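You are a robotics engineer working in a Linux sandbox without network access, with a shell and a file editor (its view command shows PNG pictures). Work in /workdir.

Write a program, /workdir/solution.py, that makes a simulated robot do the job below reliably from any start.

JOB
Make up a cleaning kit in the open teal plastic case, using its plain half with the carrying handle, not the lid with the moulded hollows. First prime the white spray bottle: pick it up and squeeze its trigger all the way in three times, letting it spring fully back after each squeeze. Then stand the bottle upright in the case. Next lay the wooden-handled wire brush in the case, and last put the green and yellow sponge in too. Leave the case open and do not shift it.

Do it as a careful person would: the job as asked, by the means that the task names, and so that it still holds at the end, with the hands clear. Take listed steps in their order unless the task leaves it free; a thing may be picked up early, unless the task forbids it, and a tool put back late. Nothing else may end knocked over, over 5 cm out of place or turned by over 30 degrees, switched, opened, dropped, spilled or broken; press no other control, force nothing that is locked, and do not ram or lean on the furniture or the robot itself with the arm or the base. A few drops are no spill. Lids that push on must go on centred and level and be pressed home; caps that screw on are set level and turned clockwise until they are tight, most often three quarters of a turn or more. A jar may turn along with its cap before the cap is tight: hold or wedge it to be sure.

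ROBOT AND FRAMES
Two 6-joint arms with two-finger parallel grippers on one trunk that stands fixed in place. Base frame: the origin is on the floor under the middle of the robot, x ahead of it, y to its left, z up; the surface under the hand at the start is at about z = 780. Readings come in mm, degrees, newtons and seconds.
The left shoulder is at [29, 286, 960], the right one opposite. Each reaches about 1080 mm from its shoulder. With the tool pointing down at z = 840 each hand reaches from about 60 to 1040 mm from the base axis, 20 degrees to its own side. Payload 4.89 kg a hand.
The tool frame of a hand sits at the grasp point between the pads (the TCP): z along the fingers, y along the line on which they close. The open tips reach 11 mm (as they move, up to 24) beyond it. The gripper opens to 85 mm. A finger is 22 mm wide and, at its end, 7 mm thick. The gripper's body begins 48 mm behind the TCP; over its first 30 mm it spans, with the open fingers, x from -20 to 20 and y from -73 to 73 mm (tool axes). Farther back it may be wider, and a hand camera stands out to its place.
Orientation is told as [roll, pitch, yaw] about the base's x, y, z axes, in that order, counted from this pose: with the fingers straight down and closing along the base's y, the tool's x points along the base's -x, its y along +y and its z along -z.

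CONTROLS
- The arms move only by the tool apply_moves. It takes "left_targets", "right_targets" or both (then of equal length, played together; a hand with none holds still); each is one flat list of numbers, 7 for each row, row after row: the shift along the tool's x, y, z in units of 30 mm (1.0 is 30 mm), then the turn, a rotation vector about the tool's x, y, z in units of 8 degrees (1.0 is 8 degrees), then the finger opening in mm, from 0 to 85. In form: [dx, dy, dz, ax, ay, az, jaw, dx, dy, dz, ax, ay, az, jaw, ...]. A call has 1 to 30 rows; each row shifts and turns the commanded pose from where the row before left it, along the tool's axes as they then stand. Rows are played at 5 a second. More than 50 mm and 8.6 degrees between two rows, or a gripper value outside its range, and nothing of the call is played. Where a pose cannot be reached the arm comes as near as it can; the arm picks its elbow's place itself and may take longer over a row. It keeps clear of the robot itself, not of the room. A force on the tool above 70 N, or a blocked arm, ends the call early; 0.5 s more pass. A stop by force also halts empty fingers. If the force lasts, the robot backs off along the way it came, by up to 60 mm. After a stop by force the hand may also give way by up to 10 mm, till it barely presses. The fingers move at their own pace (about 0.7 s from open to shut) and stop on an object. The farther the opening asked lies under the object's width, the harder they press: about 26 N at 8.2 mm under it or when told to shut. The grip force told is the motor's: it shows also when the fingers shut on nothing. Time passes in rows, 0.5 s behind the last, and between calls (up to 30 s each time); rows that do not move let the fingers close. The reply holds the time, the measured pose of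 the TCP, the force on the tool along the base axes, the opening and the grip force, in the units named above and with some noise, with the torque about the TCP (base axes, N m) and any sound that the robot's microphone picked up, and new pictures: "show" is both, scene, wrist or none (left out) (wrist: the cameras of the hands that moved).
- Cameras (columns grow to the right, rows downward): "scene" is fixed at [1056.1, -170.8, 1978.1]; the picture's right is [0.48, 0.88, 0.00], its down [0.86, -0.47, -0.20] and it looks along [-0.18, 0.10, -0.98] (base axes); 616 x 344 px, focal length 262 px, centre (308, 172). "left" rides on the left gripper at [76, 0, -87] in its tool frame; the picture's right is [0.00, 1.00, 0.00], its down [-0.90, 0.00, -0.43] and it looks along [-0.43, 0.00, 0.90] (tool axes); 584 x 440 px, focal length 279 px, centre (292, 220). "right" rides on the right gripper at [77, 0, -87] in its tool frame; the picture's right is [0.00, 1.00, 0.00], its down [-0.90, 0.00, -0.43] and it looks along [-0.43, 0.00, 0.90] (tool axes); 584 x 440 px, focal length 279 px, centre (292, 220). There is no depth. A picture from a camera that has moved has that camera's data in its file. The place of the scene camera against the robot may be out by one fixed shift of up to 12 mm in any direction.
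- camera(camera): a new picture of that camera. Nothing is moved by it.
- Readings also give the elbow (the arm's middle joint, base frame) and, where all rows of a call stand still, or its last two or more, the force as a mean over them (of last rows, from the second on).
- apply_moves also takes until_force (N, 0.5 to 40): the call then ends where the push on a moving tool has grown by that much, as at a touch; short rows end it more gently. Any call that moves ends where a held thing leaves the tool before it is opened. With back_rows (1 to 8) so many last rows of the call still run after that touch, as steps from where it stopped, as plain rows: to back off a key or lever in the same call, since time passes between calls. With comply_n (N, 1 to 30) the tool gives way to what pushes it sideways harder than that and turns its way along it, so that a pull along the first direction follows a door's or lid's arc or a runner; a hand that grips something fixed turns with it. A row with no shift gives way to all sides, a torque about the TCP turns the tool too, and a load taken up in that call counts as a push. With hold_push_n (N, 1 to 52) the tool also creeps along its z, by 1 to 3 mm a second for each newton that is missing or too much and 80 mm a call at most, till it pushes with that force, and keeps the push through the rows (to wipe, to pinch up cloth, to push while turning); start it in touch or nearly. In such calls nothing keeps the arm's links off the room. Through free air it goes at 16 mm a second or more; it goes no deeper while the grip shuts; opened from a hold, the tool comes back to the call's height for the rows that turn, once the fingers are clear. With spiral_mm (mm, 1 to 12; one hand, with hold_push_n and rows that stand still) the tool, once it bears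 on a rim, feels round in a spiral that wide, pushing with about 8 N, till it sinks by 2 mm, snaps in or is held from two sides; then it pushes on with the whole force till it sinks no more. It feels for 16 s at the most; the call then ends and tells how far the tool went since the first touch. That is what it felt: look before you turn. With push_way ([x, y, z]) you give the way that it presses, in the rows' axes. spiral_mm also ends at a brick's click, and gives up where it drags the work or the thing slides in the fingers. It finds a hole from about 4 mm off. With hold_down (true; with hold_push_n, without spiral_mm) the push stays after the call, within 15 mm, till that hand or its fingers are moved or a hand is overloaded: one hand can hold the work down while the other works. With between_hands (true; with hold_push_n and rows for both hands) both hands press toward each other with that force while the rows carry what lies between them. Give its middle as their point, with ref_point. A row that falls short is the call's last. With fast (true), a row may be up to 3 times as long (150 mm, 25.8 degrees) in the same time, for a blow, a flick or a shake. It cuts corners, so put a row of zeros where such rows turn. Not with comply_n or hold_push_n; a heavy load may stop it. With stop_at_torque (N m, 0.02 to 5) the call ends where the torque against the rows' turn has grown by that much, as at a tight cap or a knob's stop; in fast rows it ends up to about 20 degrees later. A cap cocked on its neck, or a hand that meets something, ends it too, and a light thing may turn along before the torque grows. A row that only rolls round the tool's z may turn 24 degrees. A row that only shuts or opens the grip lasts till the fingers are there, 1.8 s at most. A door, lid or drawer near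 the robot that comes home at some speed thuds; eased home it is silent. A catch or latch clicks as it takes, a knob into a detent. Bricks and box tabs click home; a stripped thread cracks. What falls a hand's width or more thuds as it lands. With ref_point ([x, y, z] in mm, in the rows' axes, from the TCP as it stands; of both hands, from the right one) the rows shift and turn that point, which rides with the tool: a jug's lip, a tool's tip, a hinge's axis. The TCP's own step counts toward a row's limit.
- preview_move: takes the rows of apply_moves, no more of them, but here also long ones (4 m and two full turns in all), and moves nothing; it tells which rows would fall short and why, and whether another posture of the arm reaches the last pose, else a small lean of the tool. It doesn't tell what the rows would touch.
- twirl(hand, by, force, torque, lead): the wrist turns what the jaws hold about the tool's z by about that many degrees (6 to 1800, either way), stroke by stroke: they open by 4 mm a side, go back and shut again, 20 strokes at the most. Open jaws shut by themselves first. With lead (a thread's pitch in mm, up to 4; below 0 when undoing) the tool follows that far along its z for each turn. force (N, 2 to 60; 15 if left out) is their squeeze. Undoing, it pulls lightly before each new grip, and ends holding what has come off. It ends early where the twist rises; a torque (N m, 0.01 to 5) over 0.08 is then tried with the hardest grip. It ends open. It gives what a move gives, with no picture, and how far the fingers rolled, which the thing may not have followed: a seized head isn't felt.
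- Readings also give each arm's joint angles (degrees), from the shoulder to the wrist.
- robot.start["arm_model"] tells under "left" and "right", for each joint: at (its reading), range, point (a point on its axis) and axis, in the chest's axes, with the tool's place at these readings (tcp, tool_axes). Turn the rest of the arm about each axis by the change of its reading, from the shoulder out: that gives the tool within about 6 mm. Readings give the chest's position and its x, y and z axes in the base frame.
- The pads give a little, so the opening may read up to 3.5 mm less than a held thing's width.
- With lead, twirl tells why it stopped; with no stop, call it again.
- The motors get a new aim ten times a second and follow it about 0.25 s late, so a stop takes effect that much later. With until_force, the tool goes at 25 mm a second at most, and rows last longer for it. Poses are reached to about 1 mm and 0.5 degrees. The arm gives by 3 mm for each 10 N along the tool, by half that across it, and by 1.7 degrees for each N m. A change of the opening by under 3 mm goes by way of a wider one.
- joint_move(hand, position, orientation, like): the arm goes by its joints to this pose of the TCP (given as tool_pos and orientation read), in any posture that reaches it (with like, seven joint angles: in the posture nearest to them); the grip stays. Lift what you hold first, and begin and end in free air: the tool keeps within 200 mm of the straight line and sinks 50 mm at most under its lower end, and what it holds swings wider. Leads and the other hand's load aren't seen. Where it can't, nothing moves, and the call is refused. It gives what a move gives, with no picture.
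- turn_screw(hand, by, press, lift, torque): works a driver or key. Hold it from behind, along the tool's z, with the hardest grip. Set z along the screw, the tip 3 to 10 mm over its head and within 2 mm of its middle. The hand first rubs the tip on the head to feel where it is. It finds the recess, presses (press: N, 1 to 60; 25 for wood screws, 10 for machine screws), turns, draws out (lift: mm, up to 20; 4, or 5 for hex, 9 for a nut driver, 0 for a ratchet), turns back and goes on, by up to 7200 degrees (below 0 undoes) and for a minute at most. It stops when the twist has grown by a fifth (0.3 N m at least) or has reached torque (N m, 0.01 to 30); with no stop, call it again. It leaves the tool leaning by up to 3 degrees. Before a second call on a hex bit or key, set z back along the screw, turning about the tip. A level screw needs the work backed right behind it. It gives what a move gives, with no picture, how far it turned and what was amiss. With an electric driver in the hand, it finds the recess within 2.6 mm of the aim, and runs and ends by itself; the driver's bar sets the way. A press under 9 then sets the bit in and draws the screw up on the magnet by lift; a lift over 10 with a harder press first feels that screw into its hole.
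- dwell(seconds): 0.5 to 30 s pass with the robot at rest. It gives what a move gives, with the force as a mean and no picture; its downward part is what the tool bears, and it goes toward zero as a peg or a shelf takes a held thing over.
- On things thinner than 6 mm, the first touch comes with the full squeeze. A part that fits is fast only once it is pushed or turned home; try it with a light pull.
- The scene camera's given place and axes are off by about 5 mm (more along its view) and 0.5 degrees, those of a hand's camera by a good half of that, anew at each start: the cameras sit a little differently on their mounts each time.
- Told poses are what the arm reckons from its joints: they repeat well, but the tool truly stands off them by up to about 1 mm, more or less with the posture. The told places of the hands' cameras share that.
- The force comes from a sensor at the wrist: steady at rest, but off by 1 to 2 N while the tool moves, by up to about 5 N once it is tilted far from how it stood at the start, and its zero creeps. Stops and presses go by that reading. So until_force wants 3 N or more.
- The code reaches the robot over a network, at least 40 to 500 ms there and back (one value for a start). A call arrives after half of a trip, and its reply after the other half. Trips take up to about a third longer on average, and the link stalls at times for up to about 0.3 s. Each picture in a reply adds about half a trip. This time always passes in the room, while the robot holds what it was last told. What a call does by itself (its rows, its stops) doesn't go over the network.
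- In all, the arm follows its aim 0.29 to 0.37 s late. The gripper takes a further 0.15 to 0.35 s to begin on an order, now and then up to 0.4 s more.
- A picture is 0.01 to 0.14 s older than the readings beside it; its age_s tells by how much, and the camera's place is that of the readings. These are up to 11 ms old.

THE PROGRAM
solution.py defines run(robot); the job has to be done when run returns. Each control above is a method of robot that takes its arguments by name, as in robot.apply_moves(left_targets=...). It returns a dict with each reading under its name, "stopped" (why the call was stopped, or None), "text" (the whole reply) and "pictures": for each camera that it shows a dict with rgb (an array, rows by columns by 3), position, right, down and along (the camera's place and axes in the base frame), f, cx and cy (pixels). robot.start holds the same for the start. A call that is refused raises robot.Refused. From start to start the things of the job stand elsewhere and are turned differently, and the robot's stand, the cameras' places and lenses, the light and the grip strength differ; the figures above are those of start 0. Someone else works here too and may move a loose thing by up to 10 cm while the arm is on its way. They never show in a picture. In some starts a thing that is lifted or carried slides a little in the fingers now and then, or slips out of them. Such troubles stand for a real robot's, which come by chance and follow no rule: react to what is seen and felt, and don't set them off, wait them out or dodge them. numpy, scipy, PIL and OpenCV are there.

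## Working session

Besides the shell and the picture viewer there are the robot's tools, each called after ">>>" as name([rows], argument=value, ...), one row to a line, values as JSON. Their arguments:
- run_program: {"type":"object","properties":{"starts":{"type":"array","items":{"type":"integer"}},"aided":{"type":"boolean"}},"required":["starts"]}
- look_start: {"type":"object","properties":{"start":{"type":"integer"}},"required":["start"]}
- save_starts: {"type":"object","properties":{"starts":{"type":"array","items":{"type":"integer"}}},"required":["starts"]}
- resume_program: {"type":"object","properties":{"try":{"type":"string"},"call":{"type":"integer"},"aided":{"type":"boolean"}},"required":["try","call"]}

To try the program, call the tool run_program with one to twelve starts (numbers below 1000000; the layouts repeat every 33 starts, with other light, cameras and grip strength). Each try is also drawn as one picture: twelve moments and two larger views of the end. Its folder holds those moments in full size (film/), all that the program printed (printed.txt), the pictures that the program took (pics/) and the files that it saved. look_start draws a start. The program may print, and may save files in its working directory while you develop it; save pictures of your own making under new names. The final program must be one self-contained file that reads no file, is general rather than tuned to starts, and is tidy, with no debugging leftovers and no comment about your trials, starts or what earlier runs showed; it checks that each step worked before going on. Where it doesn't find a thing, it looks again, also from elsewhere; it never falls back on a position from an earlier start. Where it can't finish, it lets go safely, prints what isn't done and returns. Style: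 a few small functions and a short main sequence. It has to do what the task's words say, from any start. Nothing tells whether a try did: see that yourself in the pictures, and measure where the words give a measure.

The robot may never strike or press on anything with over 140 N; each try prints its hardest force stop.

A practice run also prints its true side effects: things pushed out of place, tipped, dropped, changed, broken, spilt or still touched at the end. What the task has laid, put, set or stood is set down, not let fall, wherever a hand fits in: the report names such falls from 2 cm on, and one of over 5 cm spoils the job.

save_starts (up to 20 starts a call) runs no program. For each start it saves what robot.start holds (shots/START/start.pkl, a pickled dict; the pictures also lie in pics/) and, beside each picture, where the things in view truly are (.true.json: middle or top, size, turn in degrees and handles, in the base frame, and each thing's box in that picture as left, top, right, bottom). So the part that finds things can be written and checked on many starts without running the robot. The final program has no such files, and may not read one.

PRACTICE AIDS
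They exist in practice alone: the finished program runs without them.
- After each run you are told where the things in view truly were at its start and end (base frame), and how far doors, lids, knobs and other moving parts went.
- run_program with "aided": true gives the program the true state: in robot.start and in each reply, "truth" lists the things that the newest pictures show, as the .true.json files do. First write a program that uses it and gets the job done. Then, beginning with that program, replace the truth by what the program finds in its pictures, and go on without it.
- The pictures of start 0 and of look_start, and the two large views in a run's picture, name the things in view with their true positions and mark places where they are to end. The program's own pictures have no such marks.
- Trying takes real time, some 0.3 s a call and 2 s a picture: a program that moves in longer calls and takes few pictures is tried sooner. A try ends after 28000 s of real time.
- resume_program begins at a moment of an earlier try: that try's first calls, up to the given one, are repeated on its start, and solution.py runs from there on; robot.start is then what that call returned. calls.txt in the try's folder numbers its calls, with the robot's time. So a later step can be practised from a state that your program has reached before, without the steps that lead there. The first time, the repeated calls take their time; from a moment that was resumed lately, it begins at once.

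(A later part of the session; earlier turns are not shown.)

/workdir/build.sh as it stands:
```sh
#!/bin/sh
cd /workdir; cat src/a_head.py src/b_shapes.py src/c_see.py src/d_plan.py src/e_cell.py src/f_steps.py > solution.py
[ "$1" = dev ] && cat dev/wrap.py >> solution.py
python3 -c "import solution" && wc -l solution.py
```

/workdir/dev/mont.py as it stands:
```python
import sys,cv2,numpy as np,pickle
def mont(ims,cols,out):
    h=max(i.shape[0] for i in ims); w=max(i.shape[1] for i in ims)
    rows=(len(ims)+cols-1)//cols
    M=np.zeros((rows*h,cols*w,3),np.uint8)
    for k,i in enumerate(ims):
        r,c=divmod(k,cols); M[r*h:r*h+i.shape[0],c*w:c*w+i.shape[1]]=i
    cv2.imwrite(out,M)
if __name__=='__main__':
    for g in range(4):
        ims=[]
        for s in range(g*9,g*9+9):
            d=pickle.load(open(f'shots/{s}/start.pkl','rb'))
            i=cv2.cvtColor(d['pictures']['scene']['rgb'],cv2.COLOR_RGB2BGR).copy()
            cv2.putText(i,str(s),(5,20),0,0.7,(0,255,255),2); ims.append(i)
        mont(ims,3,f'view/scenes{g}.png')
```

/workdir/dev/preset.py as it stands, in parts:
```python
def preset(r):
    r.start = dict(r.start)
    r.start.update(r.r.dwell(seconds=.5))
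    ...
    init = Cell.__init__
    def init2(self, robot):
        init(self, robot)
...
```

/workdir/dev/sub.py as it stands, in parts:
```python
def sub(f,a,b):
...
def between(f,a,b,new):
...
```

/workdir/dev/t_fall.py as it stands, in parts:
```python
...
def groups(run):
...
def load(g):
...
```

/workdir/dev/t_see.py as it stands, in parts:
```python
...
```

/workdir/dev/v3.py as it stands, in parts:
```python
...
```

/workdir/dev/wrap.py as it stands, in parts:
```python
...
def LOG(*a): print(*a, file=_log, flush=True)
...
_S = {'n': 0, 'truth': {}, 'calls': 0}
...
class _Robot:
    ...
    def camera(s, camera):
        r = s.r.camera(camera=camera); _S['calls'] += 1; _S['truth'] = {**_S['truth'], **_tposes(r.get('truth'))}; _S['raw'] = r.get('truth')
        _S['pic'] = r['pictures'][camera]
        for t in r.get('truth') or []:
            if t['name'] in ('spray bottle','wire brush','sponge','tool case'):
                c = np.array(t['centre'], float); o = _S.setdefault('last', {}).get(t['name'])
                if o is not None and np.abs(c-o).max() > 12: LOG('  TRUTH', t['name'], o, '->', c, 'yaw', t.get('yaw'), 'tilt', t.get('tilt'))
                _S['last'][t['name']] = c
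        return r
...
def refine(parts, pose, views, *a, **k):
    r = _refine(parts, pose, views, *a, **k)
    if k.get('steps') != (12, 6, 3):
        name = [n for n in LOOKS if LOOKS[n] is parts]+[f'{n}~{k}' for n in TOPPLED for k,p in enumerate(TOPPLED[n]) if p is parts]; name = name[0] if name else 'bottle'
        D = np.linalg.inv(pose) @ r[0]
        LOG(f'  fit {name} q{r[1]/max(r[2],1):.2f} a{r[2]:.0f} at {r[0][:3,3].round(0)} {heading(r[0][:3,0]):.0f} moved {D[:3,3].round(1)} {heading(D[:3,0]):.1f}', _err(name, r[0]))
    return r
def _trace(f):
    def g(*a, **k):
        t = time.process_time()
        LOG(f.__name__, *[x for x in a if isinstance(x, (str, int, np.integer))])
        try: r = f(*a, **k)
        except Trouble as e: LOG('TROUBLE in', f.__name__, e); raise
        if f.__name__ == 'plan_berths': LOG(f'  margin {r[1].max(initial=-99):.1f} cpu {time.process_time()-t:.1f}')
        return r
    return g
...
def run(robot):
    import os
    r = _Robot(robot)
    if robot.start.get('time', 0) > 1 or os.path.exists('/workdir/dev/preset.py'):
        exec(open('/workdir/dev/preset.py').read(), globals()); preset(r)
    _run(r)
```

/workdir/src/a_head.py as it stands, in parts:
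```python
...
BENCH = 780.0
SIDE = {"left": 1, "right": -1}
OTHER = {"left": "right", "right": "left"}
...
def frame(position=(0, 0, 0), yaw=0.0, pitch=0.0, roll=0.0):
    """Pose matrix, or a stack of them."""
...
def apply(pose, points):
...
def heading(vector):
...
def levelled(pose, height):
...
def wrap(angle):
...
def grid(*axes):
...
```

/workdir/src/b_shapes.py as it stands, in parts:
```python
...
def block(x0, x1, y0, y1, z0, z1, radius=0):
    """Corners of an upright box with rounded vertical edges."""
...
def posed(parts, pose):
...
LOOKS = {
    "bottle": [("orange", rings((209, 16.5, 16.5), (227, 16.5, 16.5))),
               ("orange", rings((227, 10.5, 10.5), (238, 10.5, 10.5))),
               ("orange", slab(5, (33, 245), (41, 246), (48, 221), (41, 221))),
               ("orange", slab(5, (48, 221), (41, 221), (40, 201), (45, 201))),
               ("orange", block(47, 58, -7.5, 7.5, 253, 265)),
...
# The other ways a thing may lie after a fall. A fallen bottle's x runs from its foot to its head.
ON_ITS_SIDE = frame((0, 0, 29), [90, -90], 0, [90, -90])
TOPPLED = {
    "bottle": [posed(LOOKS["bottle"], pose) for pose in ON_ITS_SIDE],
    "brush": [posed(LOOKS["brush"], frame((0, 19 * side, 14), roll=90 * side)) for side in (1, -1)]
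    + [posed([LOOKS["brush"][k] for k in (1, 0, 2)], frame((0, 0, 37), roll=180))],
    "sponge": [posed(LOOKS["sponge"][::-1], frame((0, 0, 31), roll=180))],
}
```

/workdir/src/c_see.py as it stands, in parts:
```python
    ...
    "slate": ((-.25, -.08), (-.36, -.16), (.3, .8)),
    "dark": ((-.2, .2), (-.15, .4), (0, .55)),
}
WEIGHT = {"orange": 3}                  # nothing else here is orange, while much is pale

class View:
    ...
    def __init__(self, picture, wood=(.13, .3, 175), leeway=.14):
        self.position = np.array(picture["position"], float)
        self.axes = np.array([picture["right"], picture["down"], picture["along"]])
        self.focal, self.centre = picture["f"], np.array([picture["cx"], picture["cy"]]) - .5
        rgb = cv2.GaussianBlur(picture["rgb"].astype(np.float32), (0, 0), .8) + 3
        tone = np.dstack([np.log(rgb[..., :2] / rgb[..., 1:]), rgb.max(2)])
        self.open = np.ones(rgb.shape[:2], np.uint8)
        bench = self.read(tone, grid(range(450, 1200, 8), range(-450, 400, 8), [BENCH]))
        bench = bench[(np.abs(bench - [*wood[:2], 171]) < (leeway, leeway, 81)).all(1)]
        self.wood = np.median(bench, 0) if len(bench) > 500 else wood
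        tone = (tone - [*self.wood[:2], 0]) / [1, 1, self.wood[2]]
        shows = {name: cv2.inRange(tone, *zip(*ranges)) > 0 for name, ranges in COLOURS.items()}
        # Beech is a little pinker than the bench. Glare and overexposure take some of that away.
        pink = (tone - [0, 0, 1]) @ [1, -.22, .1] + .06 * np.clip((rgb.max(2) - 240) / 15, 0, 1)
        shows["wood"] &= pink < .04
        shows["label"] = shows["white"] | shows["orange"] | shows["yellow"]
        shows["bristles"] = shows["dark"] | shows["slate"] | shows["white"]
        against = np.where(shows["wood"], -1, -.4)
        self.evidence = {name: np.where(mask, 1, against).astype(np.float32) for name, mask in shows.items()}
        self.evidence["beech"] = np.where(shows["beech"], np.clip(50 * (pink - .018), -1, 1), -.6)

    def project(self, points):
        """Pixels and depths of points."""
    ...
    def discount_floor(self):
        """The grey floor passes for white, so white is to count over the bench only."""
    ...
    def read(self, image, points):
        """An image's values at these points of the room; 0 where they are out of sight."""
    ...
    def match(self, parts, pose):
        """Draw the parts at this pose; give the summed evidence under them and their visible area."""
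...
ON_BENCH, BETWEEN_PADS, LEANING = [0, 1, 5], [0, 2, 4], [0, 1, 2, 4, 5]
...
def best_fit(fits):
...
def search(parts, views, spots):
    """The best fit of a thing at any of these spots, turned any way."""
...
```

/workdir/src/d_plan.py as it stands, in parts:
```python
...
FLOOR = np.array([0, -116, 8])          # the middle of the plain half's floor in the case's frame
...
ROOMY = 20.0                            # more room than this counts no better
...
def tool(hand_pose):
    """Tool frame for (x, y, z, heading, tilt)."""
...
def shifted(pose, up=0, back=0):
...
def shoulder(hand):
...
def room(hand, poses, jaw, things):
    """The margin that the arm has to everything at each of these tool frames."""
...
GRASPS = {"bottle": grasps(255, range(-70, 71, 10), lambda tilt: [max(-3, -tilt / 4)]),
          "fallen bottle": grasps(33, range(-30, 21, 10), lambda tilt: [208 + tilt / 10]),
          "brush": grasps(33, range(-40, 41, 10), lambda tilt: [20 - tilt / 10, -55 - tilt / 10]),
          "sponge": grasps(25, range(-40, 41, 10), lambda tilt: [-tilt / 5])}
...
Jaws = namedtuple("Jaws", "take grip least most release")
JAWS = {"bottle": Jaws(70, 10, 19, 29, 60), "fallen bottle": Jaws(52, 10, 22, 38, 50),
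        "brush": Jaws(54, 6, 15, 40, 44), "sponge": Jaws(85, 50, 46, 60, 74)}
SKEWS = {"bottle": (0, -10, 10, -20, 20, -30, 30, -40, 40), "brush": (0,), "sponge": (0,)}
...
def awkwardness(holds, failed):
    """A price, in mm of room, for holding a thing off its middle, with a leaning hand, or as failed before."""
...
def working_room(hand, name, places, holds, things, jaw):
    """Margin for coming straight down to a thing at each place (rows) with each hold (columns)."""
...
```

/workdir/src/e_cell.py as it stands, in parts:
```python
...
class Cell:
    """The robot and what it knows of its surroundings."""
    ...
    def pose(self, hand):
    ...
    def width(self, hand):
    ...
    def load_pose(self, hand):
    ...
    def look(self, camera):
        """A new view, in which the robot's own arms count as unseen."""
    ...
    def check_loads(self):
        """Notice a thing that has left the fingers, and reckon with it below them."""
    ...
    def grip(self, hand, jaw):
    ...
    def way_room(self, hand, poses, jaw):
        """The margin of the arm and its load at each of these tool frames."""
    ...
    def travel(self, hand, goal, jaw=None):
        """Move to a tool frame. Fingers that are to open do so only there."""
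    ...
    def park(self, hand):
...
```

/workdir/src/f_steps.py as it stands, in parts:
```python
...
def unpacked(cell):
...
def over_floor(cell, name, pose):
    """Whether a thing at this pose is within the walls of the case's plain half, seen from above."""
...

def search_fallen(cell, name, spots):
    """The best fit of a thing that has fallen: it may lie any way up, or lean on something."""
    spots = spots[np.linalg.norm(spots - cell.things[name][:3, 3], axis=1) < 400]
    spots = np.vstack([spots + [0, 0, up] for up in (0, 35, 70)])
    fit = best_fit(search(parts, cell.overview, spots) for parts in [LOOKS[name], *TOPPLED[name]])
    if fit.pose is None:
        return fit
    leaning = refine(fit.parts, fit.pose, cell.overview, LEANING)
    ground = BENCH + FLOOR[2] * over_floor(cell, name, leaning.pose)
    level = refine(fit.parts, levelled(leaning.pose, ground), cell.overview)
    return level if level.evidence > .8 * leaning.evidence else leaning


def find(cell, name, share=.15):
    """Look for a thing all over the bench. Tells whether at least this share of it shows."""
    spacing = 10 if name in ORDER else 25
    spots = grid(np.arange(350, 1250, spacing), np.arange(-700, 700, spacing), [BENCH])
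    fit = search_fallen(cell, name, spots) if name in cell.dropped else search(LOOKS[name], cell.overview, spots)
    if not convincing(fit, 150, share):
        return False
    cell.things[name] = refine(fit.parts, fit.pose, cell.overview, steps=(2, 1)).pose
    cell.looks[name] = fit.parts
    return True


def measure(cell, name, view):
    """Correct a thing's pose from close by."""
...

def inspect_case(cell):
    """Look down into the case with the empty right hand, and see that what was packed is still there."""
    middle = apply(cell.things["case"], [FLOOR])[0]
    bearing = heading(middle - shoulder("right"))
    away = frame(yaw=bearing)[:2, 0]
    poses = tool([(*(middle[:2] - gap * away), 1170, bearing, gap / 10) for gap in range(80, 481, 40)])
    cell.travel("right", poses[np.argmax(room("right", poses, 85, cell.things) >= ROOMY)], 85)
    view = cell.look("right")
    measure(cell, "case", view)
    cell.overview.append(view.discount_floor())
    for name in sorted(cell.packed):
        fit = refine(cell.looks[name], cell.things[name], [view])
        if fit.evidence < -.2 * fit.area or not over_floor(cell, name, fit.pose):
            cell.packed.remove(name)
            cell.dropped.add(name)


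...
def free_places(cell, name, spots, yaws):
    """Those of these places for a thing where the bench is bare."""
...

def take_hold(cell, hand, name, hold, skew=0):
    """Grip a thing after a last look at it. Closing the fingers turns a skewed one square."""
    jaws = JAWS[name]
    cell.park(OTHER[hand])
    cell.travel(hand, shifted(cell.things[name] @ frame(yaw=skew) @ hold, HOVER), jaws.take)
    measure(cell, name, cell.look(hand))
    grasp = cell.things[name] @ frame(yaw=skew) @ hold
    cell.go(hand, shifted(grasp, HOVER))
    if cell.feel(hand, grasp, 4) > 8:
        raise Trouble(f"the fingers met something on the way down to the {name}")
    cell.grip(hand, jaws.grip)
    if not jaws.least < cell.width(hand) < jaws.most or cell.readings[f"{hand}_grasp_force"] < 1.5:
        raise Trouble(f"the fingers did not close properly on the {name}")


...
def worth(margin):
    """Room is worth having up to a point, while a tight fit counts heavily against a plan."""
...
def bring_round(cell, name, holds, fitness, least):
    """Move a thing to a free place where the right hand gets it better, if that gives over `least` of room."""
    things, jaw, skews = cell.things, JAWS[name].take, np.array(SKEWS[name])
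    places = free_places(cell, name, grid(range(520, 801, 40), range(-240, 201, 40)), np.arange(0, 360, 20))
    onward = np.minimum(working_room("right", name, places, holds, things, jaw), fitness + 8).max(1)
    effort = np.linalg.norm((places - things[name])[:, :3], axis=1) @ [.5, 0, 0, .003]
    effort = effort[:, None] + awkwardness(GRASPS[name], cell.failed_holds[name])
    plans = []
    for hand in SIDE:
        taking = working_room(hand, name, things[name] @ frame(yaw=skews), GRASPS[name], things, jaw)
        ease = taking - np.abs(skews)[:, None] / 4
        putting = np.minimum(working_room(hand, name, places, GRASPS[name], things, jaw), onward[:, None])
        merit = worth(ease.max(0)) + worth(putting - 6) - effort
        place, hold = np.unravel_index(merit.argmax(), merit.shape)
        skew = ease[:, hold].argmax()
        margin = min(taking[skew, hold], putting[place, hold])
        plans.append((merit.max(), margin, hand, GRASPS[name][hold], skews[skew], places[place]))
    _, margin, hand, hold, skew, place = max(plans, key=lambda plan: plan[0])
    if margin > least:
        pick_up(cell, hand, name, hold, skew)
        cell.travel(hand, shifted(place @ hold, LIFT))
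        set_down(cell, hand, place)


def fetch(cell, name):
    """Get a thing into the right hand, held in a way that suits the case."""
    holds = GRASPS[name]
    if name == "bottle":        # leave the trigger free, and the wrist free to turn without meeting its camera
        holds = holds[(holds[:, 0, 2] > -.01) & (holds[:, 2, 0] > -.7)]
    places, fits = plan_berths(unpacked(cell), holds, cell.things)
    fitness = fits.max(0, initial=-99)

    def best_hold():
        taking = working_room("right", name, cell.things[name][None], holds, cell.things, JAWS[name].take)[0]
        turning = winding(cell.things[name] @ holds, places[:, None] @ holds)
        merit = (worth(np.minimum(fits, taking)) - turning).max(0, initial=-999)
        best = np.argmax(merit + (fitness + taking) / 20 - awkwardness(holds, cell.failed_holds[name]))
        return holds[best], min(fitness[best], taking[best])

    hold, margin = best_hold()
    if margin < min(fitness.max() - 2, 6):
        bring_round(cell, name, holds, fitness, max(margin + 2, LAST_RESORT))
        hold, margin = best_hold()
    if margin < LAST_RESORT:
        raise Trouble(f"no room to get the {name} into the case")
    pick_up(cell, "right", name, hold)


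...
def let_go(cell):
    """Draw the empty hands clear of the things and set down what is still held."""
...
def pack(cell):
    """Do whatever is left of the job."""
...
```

```bash
cd /workdir/dev; mv preset.py preset_brush.py; python3 - <<'E'
from sub import *
sub('b','''ON_ITS_SIDE = frame((0, 0, 29), [90, -90], 0, [90, -90])
''','''ON_ITS_SIDE = frame((0, 0, 29), [90, -90], 0, [90, -90])
BRISTLES_UP = [("beech", block(-135, 5, -10, 10, 0, 11, 9)),
               ("beech", block(-5, 132, -14, 14, 1, 13, 12)),
               ("tufts", block(8, 126, -11, 11, 14, 35))]
''')
sub('b','''    "brush": [posed(LOOKS["brush"], frame((0, 19 * side, 14), roll=90 * side)) for side in (1, -1)]
    + [posed([LOOKS["brush"][k] for k in (1, 0, 2)], frame((0, 0, 37), roll=180))],
''','''    "brush": [*(posed(LOOKS["brush"], frame((0, 19 * side, 14), roll=90 * side)) for side in (1, -1)), BRISTLES_UP],
''')
sub('c','''    "dark": ((-.2, .2), (-.15, .4), (0, .55)),
''','''    "dark": ((-.2, .2), (-.15, .4), (0, .55)),
    "dull": ((-.12, .2), (-.22, .15), (.3, .88)),
''')
sub('c','''        against = np.where''','''        shows["tufts"] = shows["bristles"] | shows["dull"] & ~shows["wood"]
        against = np.where''')
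between('f','def search_fallen','def find(','''def search_fallen(cell, name, spots):
    """The best fit of a thing that has fallen: it may lie any way up, or lean on something."""
    spots = spots[np.linalg.norm(spots - cell.things[name][:3, 3], axis=1) < 400]
    spots = np.vstack([spots + [0, 0, up] for up in (0, 35, 70)])
    fits = []
    for parts in [LOOKS[name], *TOPPLED[name]]:
        if (seed := search(parts, cell.overview, spots).pose) is not None:
            leaning = refine(parts, seed, cell.overview, LEANING)
            ground = BENCH + FLOOR[2] * over_floor(cell, name, leaning.pose)
            fits.append(refine(parts, levelled(leaning.pose, ground), cell.overview))
            if min(corners[:, 2].min() for _, corners in posed(parts, leaning.pose)) > ground - 8:
                fits.append(leaning._replace(evidence=.8 * leaning.evidence))       # it has to be clearly better
    return best_fit(fits)


''')
sub('d','"brush": Jaws(54, 6, 15, 40, 44)','"brush": Jaws(54, 3, 10, 42, 44)')
sub('f','''def take_hold(cell''','''def holds_for(cell, name):
    """The ways to grip a thing as it lies. With the bristles up, the brush's wood is lower down."""
    return shifted(GRASPS[name], -5 * (cell.looks[name] is BRISTLES_UP))


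def take_hold(cell''')
between('f','    things, jaw, skews = cell.things','    _, margin, hand, hold, skew, place','''    things, ways, jaw, skews = cell.things, holds_for(cell, name), JAWS[name].take, np.array(SKEWS[name])
    places = free_places(cell, name, grid(range(520, 801, 40), range(-240, 201, 40)), np.arange(0, 360, 20))
    onward = np.minimum(working_room("right", name, places, holds, things, jaw), fitness + 8).max(1)
    effort = np.linalg.norm((places - things[name])[:, :3], axis=1) @ [.5, 0, 0, .003]
    effort = effort[:, None] + awkwardness(ways, cell.failed_holds[name])
    plans = []
    for hand in SIDE:
        taking = working_room(hand, name, things[name] @ frame(yaw=skews), ways, things, jaw)
        ease = taking - np.abs(skews)[:, None] / 4
        putting = np.minimum(working_room(hand, name, places, ways, things, jaw), onward[:, None])
        merit = worth(ease.max(0)) + worth(putting - 6) - effort
        place, hold = np.unravel_index(merit.argmax(), merit.shape)
        skew = ease[:, hold].argmax()
        margin = min(taking[skew, hold], putting[place, hold])
        plans.append((merit.max(), margin, hand, ways[hold], skews[skew], places[place]))
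''')
sub('f','''    holds = GRASPS[name]
    if name''','''    holds = holds_for(cell, name)
    if name''')
E
cat sub.py; sed -n '/def search_fallen/,/def find(/p' ../src/f_steps.py | tail -8; python3 t_fall.py 023_start152:0,1,2,3,4,5,6 022_start145:0,1
```

```text
def sub(f,a,b):
    f='/workdir/'+(f if '/' in f else 'src/'+{'a':'a_head','b':'b_shapes','c':'c_see','d':'d_plan','e':'e_cell','f':'f_steps'}[f]+'.py')
    s=open(f).read();assert s.count(a)==1,(f,a,s.count(a));open(f,'w').write(s.replace(a,b))
def between(f,a,b,new):
    f='/workdir/'+(f if '/' in f else 'src/'+{'a':'a_head','b':'b_shapes','c':'c_see','d':'d_plan','e':'e_cell','f':'f_steps'}[f]+'.py')
    s=open(f).read();i=s.index(a);j=s.index(b,i) if b else len(s);open(f,'w').write(s[:i]+new+s[j:])
            ground = BENCH + FLOOR[2] * over_floor(cell, name, leaning.pose)
            fits.append(refine(parts, levelled(leaning.pose, ground), cell.overview))
            if min(corners[:, 2].min() for _, corners in posed(parts, leaning.pose)) > ground - 8:
                fits.append(leaning._replace(evidence=.8 * leaning.evidence))       # it has to be clearly better
    return best_fit(fits)


def find(cell, name, share=.15):
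023_start152 0 bo~0 tt0 e[0, 0, 0] p-0 q0.64 8s | br~3 tt178 e[1, 3, 0] p-0 q0.55 5s | sp~0 ttNone e[0, -1, 0] p-0 q0.87 1s
023_start152 1 bo~0 tt0 e[0, 1, 0] p-0 q0.63 8s | br~1 tt178 e[425, 1, -4] p-0 q0.41 6s | sp~0 ttNone e[0, 0, 0] p-0 q0.89 1s
023_start152 2 bo~0 tt0 e[1, 0, 0] p-0 q0.54 7s | br~0 tt178 e[-14, 0, 2] p-0 q0.43 7s | sp~0 ttNone e[0, 0, 0] p-0 q0.87 1s
023_start152 3 bo~0 tt0 e[0, 0, 0] p-0 q0.65 8s | br~3 tt178 e[-3, 9, 0] p-0 q0.49 6s | sp~0 ttNone e[-1, 1, 0] p-0 q0.90 1s
023_start152 4 bo~0 tt0 e[0, -1, 0] p-0 q0.56 7s | br~0 tt178 e[-13, 4, 2] p-0 q0.45 7s | sp~0 ttNone e[-1, 0, 0] p-0 q0.87 1s
023_start152 5 bo~0 tt0 e[-1, 2, 0] p-0 q0.58 7s | br~0 tt178 e[20, 42, 2] p-0 q0.57 8s | sp~0 ttNone e[0, 2, 0] p-0 q0.96 3s
023_start152 6 bo~0 tt0 e[0, 0, 0] p-0 q0.66 7s | br~2 tt91 e[12, 5, -32] p-0 q0.21 6s | sp~0 ttNone e[0, 1, 0] p-0 q0.90 2s
022_start145 0 bo~0 tt0 e[-1, 0, 0] p-0 q0.62 9s | br~2 tt83 e[-4, -3, 0] p-0 q0.50 5s | sp~0 ttNone e[-2, -1, 0] p-0 q0.91 2s
022_start145 1 bo~0 tt0 e[-1, 0, 0] p-0 q0.63 8s | br~2 tt83 e[-7, -2, 0] p-0 q0.40 5s | sp~0 ttNone e[1, 0, 0] p-0 q0.89 2s
```

```bash
cd /workdir/dev; cat > t_fv.py <<'E'
from t_fall import *
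from mont import mont
from v3 import classes
run,ks=sys.argv[1].split(':');n=sys.argv[2] if len(sys.argv)>2 else 'brush';tn={'brush':'wire brush','sponge':'sponge','bottle':'spray bottle'}[n]
ims=[]
for k in ks.split(','):
    g=groups(run)[int(k)];vs,T,raw=load(g)
    c=types.SimpleNamespace(overview=vs,things={'case':T['case'][0],n:frame((*T[n][0][:2,3]+[60,-50],BENCH))})
    allf=[];_bf=best_fit
    def best_fit(f):
        f=list(f);allf[:]=f;return _bf(f)
    fit=search_fallen(c,n,grid(np.arange(350,1250,10),np.arange(-700,700,10),[BENCH]));best_fit=_bf
    print(k,raw[tn])
    for f in allf:
        kind=[i for i,p in enumerate([LOOKS[n],*TOPPLED[n]]) if p is f.parts][0]
        P=np.vstack([p[1] for p in f.parts]);m=apply(f.pose,[(P.min(0)+P.max(0))/2])[0]
        print('  ',kind,(m-raw[tn]['centre']).round(),f'yaw {heading(f.pose[:3,0]):.0f} p{-np.degrees(np.arcsin(f.pose[2,0])):.0f} ev {f.evidence:.0f} area {f.area:.0f}',[tuple(int(x) for x in v.match(f.parts,f.pose)) for v in vs])
    for v,f in zip(vs,g):
        im=pickle.load(open(f,'rb'))['pic']['rgb'][...,::-1].copy();im[v.open==0]//=2
        px,d=v.project(np.array(raw[tn]['centre'],float));h=int(200*v.focal/max(d,100));s=150/h
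        M=np.float32([[s,0,150-px[0]*s],[0,s,150-px[1]*s]]);im=cv2.warpAffine(im,M,(300,300))
        for _,cs in posed(fit.parts,fit.pose):
            p=(v.project(cs)[0]-px)*s+150;cv2.polylines(im,[cv2.convexHull(np.int32(np.clip(p,-2e3,2e3)))],True,(0,0,255))
        ims.append(im)
mont(ims,4,'/workdir/view/a.png')
E
python3 t_fv.py 023_start152:1,2,5,6 | sed 's/  */ /g'
```

```text
1 {'name': 'wire brush', 'centre': [723.0, 304.0, 798.0], 'size': [266.0, 30.0, 40.0], 'yaw': -124.0, 'tilt': 178, 'foot_top_z': [775.0, 821.0], 'handles': [[766.0, 367.0, 786.0]]}
2 {'name': 'wire brush', 'centre': [723.0, 304.0, 798.0], 'size': [266.0, 30.0, 40.0], 'yaw': -124.0, 'tilt': 178, 'foot_top_z': [775.0, 821.0], 'handles': [[766.0, 367.0, 786.0]]}
5 {'name': 'wire brush', 'centre': [693.0, 222.0, 798.0], 'size': [266.0, 30.0, 40.0], 'yaw': -120.0, 'tilt': 178, 'foot_top_z': [775.0, 821.0], 'handles': [[731.0, 288.0, 786.0]]}
6 {'name': 'wire brush', 'centre': [876.0, -318.0, 834.0], 'size': [266.0, 30.0, 40.0], 'yaw': 161.0, 'tilt': 91, 'foot_top_z': [781.0, 888.0], 'handles': [[940.0, -354.0, 812.0]]}
```

View /workdir/view/a.png

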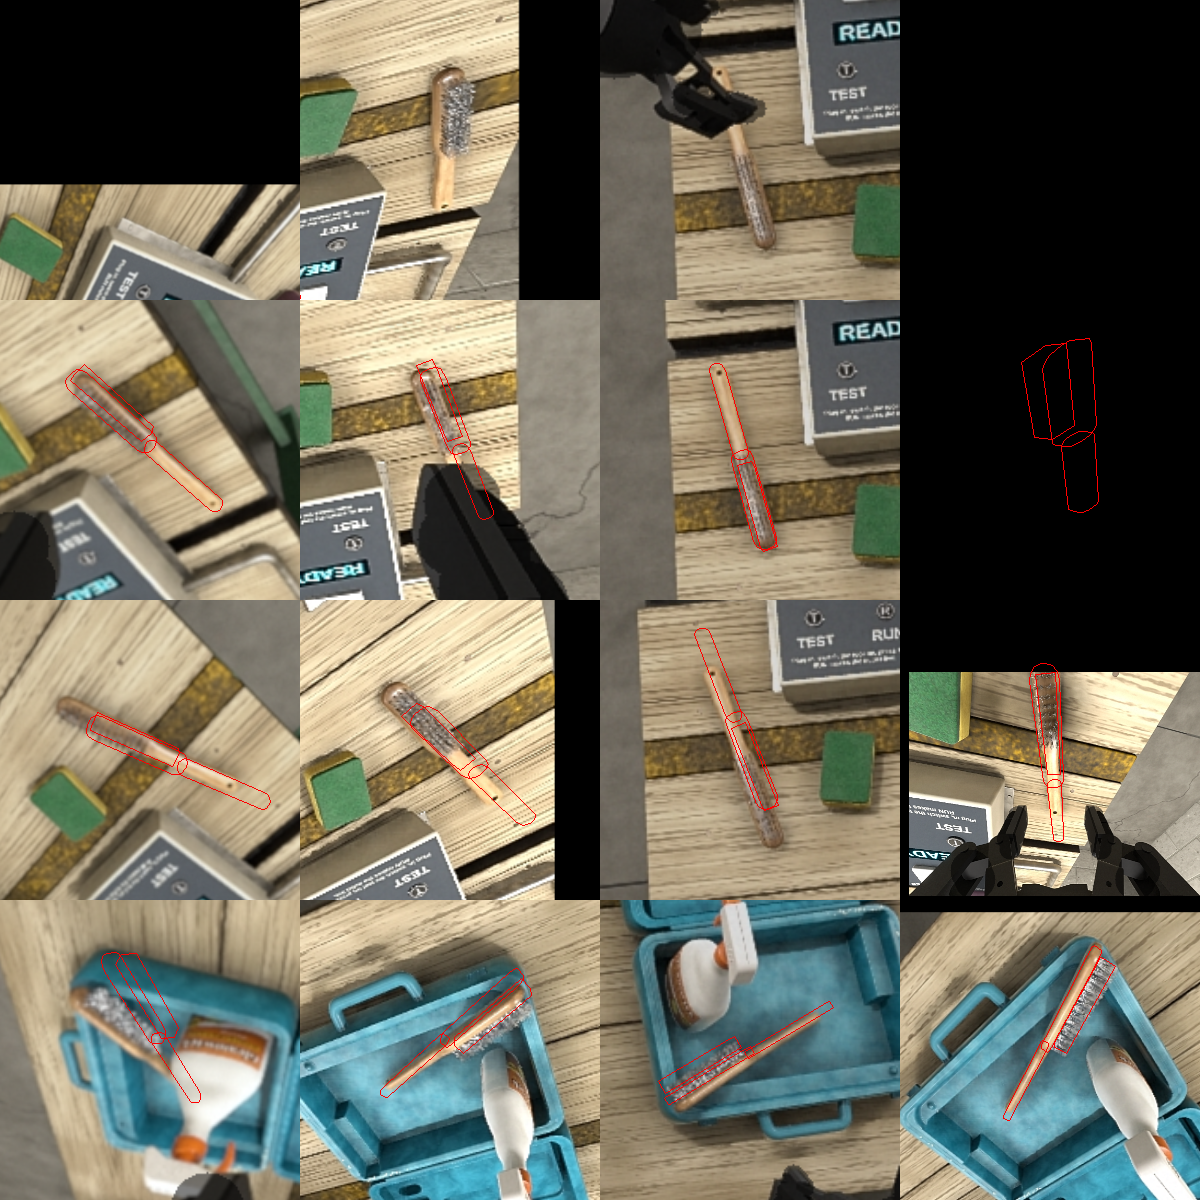

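```bash
cd /workdir/dev; sed -i 's/^    fit=search_fallen(c,n,\(.*\));best_fit=_bf$/    import t_fall;t_fall.best_fit=best_fit;fit=search_fallen(c,n,\1);best_fit=t_fall.best_fit=_bf/' t_fv.py; python3 t_fv.py 023_start152:0,1,2,4,6 | sed 's/  */ /g' | cut -c1-150
```

```text
0 {'name': 'wire brush', 'centre': [723.0, 304.0, 798.0], 'size': [266.0, 30.0, 40.0], 'yaw': -124.0, 'tilt': 178, 'foot_top_z': [775.0, 821.0], 'hand
 0 [-7. -1. 2.] yaw 55 p-0 ev 1473 area 4414 [(1283, 1650), (-400, 1626), (590, 1138), (0, 0)]
 1 [ 7. -6. -4.] yaw -125 p-0 ev 503 area 4306 [(550, 1644), (-246, 1618), (199, 1044), (0, 0)]
 2 [-11. 10. -4.] yaw -123 p-0 ev 988 area 4374 [(675, 1655), (-138, 1677), (451, 1042), (0, 0)]
 3 [ 1. 3. -0.] yaw -124 p-0 ev 2440 area 4434 [(1089, 1683), (1133, 1646), (217, 1105), (0, 0)]
 3 [ 1. 2. -1.] yaw -124 p1 ev 1970 area 4477 [(1094, 1686), (1145, 1684), (221, 1107), (0, 0)]
1 {'name': 'wire brush', 'centre': [723.0, 304.0, 798.0], 'size': [266.0, 30.0, 40.0], 'yaw': -124.0, 'tilt': 178, 'foot_top_z': [775.0, 821.0], 'hand
 0 [13. 34. 2.] yaw -127 p-0 ev 26 area 2479 [(0, 1), (-381, 1487), (408, 991), (0, 0)]
 1 [425. 1. -4.] yaw 145 p-0 ev 1720 area 4203 [(406, 1482), (241, 660), (381, 598), (691, 1463)]
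 1 [425. 1. -4.] yaw 145 p-0 ev 1378 area 4199 [(407, 1480), (242, 660), (381, 598), (691, 1461)]
 2 [-1. 14. -4.] yaw -120 p-0 ev 664 area 2299 [(0, 0), (583, 1404), (80, 895), (0, 0)]
 3 [-0. 5. -0.] yaw -124 p-0 ev 1208 area 2486 [(0, 0), (960, 1522), (247, 964), (0, 0)]
2 {'name': 'wire brush', 'centre': [723.0, 304.0, 798.0], 'size': [266.0, 30.0, 40.0], 'yaw': -124.0, 'tilt': 178, 'foot_top_z': [775.0, 821.0], 'hand
 0 [-14. -0. 2.] yaw -123 p-0 ev 1459 area 3419 [(853, 1609), (-147, 651), (751, 1159), (0, 0)]
 0 [-10. 6. -2.] yaw -123 p3 ev 1220 area 3405 [(899, 1596), (-128, 642), (753, 1167), (0, 0)]
 1 [ 2. -5. -4.] yaw -126 p-0 ev 670 area 3226 [(602, 1490), (-137, 679), (204, 1057), (0, 0)]
 1 [ 6. 0. -3.] yaw -125 p3 ev 573 area 3214 [(617, 1496), (-147, 660), (246, 1058), (0, 0)]
 2 [-12. 15. -4.] yaw -123 p-0 ev 896 area 3237 [(576, 1521), (-58, 665), (377, 1051), (0, 0)]
 3 [-10. 6. -0.] yaw -125 p-0 ev 943 area 3315 [(299, 1564), (-91, 635), (734, 1116), (0, 0)]
 3 [-13. -1. 20.] yaw -124 p-0 ev 1070 area 3468 [(667, 1681), (-107, 626), (778, 1161), (0, 0)]
4 {'name': 'wire brush', 'centre': [693.0, 222.0, 798.0], 'size': [266.0, 30.0, 40.0], 'yaw': -120.0, 'tilt': 178, 'foot_top_z': [775.0, 821.0], 'hand
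 0 [-13. 4. 2.] yaw 59 p-0 ev 1676 area 3687 [(948, 1713), (0, 798), (728, 1176), (0, 0)]
 1 [-25. -6. -4.] yaw 57 p-0 ev 953 area 3479 [(699, 1669), (26, 769), (227, 1041), (0, 0)]
 1 [-24. -4. -12.] yaw 59 p0 ev 832 area 3424 [(750, 1658), (0, 758), (288, 1008), (0, 0)]
 2 [ 4. -2. -4.] yaw 60 p-0 ev 908 area 3242 [(779, 1588), (72, 662), (56, 992), (0, 0)]
 2 [ 6. 1. -2.] yaw 61 p-5 ev 739 area 3328 [(764, 1650), (52, 653), (107, 1025), (0, 0)]
 3 [-0. 2. -0.] yaw -120 p-0 ev 1154 area 3810 [(629, 1819), (357, 865), (166, 1126), (0, 0)]
 3 [-8. 6. 18.] yaw -117 p6 ev 1181 area 3975 [(699, 1891), (72, 893), (703, 1191), (0, 0)]
6 {'name': 'wire brush', 'centre': [876.0, -318.0, 834.0], 'size': [266.0, 30.0, 40.0], 'yaw': 161.0, 'tilt': 91, 'foot_top_z': [781.0, 888.0], 'handl
 0 [ 3. -7. -26.] yaw -21 p-0 ev -668 area 7569 [(-545, 1271), (-394, 1827), (-152, 1298), (424, 3173)]
 1 [ 96. 177. -40.] yaw -135 p-0 ev 275 area 5402 [(-697, 1413), (259, 965), (282, 1235), (430, 1789)]
 1 [ 68. 164. 29.] yaw -133 p-4 ev 1026 area 6623 [(7, 1706), (386, 1142), (241, 1403), (647, 2372)]
 2 [ 12. 5. -32.] yaw 159 p-0 ev 1565 area 7480 [(-763, 1358), (-344, 1850), (15, 1071), (2656, 3201)]
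 3 [ 453. -431. -36.] yaw -161 p-0 ev 342 area 3421 [(-29, 295), (82, 1405), (0, 0), (289, 1721)]
```

```bash
cd /workdir/dev; python3 - <<'E'
from sub import *
between('f','        if (seed := search','    return best_fit(fits)\n\n\ndef find(','''        if (seed := search(parts, cell.overview, spots).pose) is not None:
            pose = refine(parts, seed, cell.overview, LEANING).pose
            ground = BENCH + FLOOR[2] * over_floor(cell, name, pose)
            sunk = ground - min(corners[:, 2].min() for _, corners in posed(parts, pose))
            leaning = refine(parts, shifted(pose, max(sunk, 0)), cell.overview)
            fits.append(leaning._replace(evidence=.8 * leaning.evidence))       # it has to be clearly better
            fits.append(refine(parts, levelled(pose, ground), cell.overview))
''')
between('f','def inspect_case','    for name in sorted(cell.packed)','''def look_at(cell, hand, point, height, swerve=0):
    """Add a view of this point to the overview, with the empty hand as close to above it as the arm allows."""
    bearing = heading(point - shoulder(hand))
    frames = frame((*point[:2], height), bearing)
    poses = frames @ tool([(-gap, swerve, 0, 0, gap / 10) for gap in range(80, 481, 40)])
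    cell.travel(hand, poses[np.argmax(room(hand, poses, 85, cell.things) >= ROOMY)], 85)
    cell.overview.append(cell.look(hand).discount_floor())
    return cell.overview[-1]


def look_for_fallen(cell, name):
    """Look from two sides at the place where a thing fell."""
    point = cell.things[name][:3, 3]
    hand = "left" if point[1] > 0 else "right"
    cell.park(OTHER[hand])
    for swerve in (-130, 130):
        look_at(cell, hand, point, 1110, swerve)


def inspect_case(cell):
    """Look down into the case, and see that what was packed is still there."""
    view = look_at(cell, "right", apply(cell.things["case"], [FLOOR])[0], 1170)
    measure(cell, "case", view)
''')
sub('f','''            inspect_case(cell)
        if "case" in found:''','''            inspect_case(cell)
            for name in sorted(cell.dropped):
                look_for_fallen(cell, name)
        if "case" in found:''')
sub('dev/wrap.py','''    _run(r)
''','''    if os.path.exists('/workdir/dev/stress.py'):
        exec(open('/workdir/dev/stress.py').read(), globals())
    _run(r)
''')
sub('dev/wrap.py',"if robot.start.get('time', 0) > 1 or os.path.exists","if os.path.exists")
sub('dev/wrap.py',"""        name = [n for n""","""        if _S.get('quiet'): return r
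        name = [n for n""")
sub('dev/wrap.py',"""def _trace(f):""","""_sf = search_fallen
def search_fallen(cell, name, spots):
    _S['quiet'] = True
    try: f = _sf(cell, name, spots)
    finally: _S['quiet'] = False
    if f.pose is not None:
        t = _S.get('full', {}).get({'brush': 'wire brush', 'bottle': 'spray bottle'}.get(name, name), {})
        P = np.vstack([p[1] for p in f.parts]); m = apply(f.pose, [(P.min(0) + P.max(0)) / 2])[0]
        kind = [i for i, p in enumerate([LOOKS[name], *TOPPLED[name]]) if p is f.parts][0]
        LOG(f"  FALLEN {name}~{kind} q{f.evidence/max(f.area,1):.2f} a{f.area:.0f} at {m.round()} yaw {heading(f.pose[:3,0]):.0f} p{-np.degrees(np.arcsin(f.pose[2,0])):.0f} | true {t.get('centre')} yaw {t.get('yaw')} tilt {t.get('tilt')} z {t.get('foot_top_z')}")
    return f
def _trace(f):""")
sub('dev/wrap.py',"""        _S['pic'] = r['pictures'][camera]
""","""        _S['pic'] = r['pictures'][camera]; _S.setdefault('full', {}).update({t['name']: t for t in r.get('truth') or []})
""")
E
cat > stress.py <<'E'
_RNG = np.random.default_rng()
_DROPS = {'bottle': 0, 'brush': 3, 'sponge': 2}
_init = Cell.__init__
def _init2(self, robot):
    _init(self, robot); self.squeezes = 3
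Cell.__init__ = _init2
_follow = Cell.follow
def _follow2(self, hand, poses, jaw=None):
    if hand in self.loads and len(poses) > 8 and _DROPS[self.loads[hand][0]] > 0 and _RNG.random() < .85:
        name = self.loads[hand][0]; _DROPS[name] -= 1
        k = _RNG.integers(2, len(poses) - 1); grip = self.jaw[hand]
        _follow(self, hand, poses[:k], jaw)
        here = self.pose(hand); roll = _RNG.uniform(-50, 50) * (name != 'bottle'); pitch = _RNG.uniform(-12, 12)
        for _ in range(5):
            turn = here @ frame(roll=np.linspace(0, roll, 9)[1:], pitch=np.linspace(0, pitch, 9)[1:])
            if self.way_room(hand, turn, self.width(hand)).min() > 5: break
            roll *= .6; pitch *= .6
        _follow(self, hand, turn, jaw)
        LOG(f'DROP {name} roll {roll:.0f} at', self.load_pose(hand)[:3, 3].round())
        load = self.loads.pop(hand)
        self.grip(hand, 85)
        _follow(self, hand, np.array([*turn[::-1][1:], here]))
        self.grip(hand, grip)
        self.loads[hand] = load
        self.check_loads()
        LOG('still held?')
        return _follow(self, hand, poses[k:], jaw)
    _follow(self, hand, poses, jaw)
Cell.follow = _follow2
def _run(robot):
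    cell = Cell(robot)
    for attempt in range(16):
        try:
            if attempt: let_go(cell)
            pack(cell); print("packed."); return
        except (Trouble, robot.Refused) as trouble:
            if 'no longer between' not in str(trouble): print(f"{attempt}: {trouble}.")
    print('NOT FINISHED', unpacked(cell))
E
cd ..; ./build.sh dev; sed -n '/^def look_at/,/^def free_places/p' src/f_steps.py | tail -32
```

```text
1195 solution.py
    view = look_at(cell, "right", apply(cell.things["case"], [FLOOR])[0], 1170)
    measure(cell, "case", view)
    for name in sorted(cell.packed):
        fit = refine(cell.looks[name], cell.things[name], [view])
        if fit.evidence < -.2 * fit.area or not over_floor(cell, name, fit.pose):
            cell.packed.remove(name)
            cell.dropped.add(name)


def survey(cell):
    """Find all that is not yet packed, looking from other places for anything that does not show."""
    cell.overview, found = [], set()
    for share in (.4, .3, .15):     # a poor match has to do only after the looks from elsewhere
        lookout = dict(zip(SIDE, next(cell.lookouts)))
        for hand in sorted(SIDE, key=lambda hand: SIDE[hand] * cell.pose(hand)[1, 3]):      # the inner one first
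            cell.travel(hand, tool(lookout[hand]), 85)
        cell.overview += [cell.look(camera).discount_floor() for camera in ("left", "right", "scene")]
        if "case" not in found and find(cell, "case"):
            found.add("case")
            inspect_case(cell)
            for name in sorted(cell.dropped):
                look_for_fallen(cell, name)
        if "case" in found:
            found |= {name for name in unpacked(cell) if name not in found and find(cell, name, share)}
        missing = [name for name in ("case", *unpacked(cell)) if name not in found]
        if not missing:
            find(cell, "tester")    # it only stands in the way
            return
    raise Trouble(f"cannot see the {missing[0]}")


def free_places(cell, name, spots, yaws):
```

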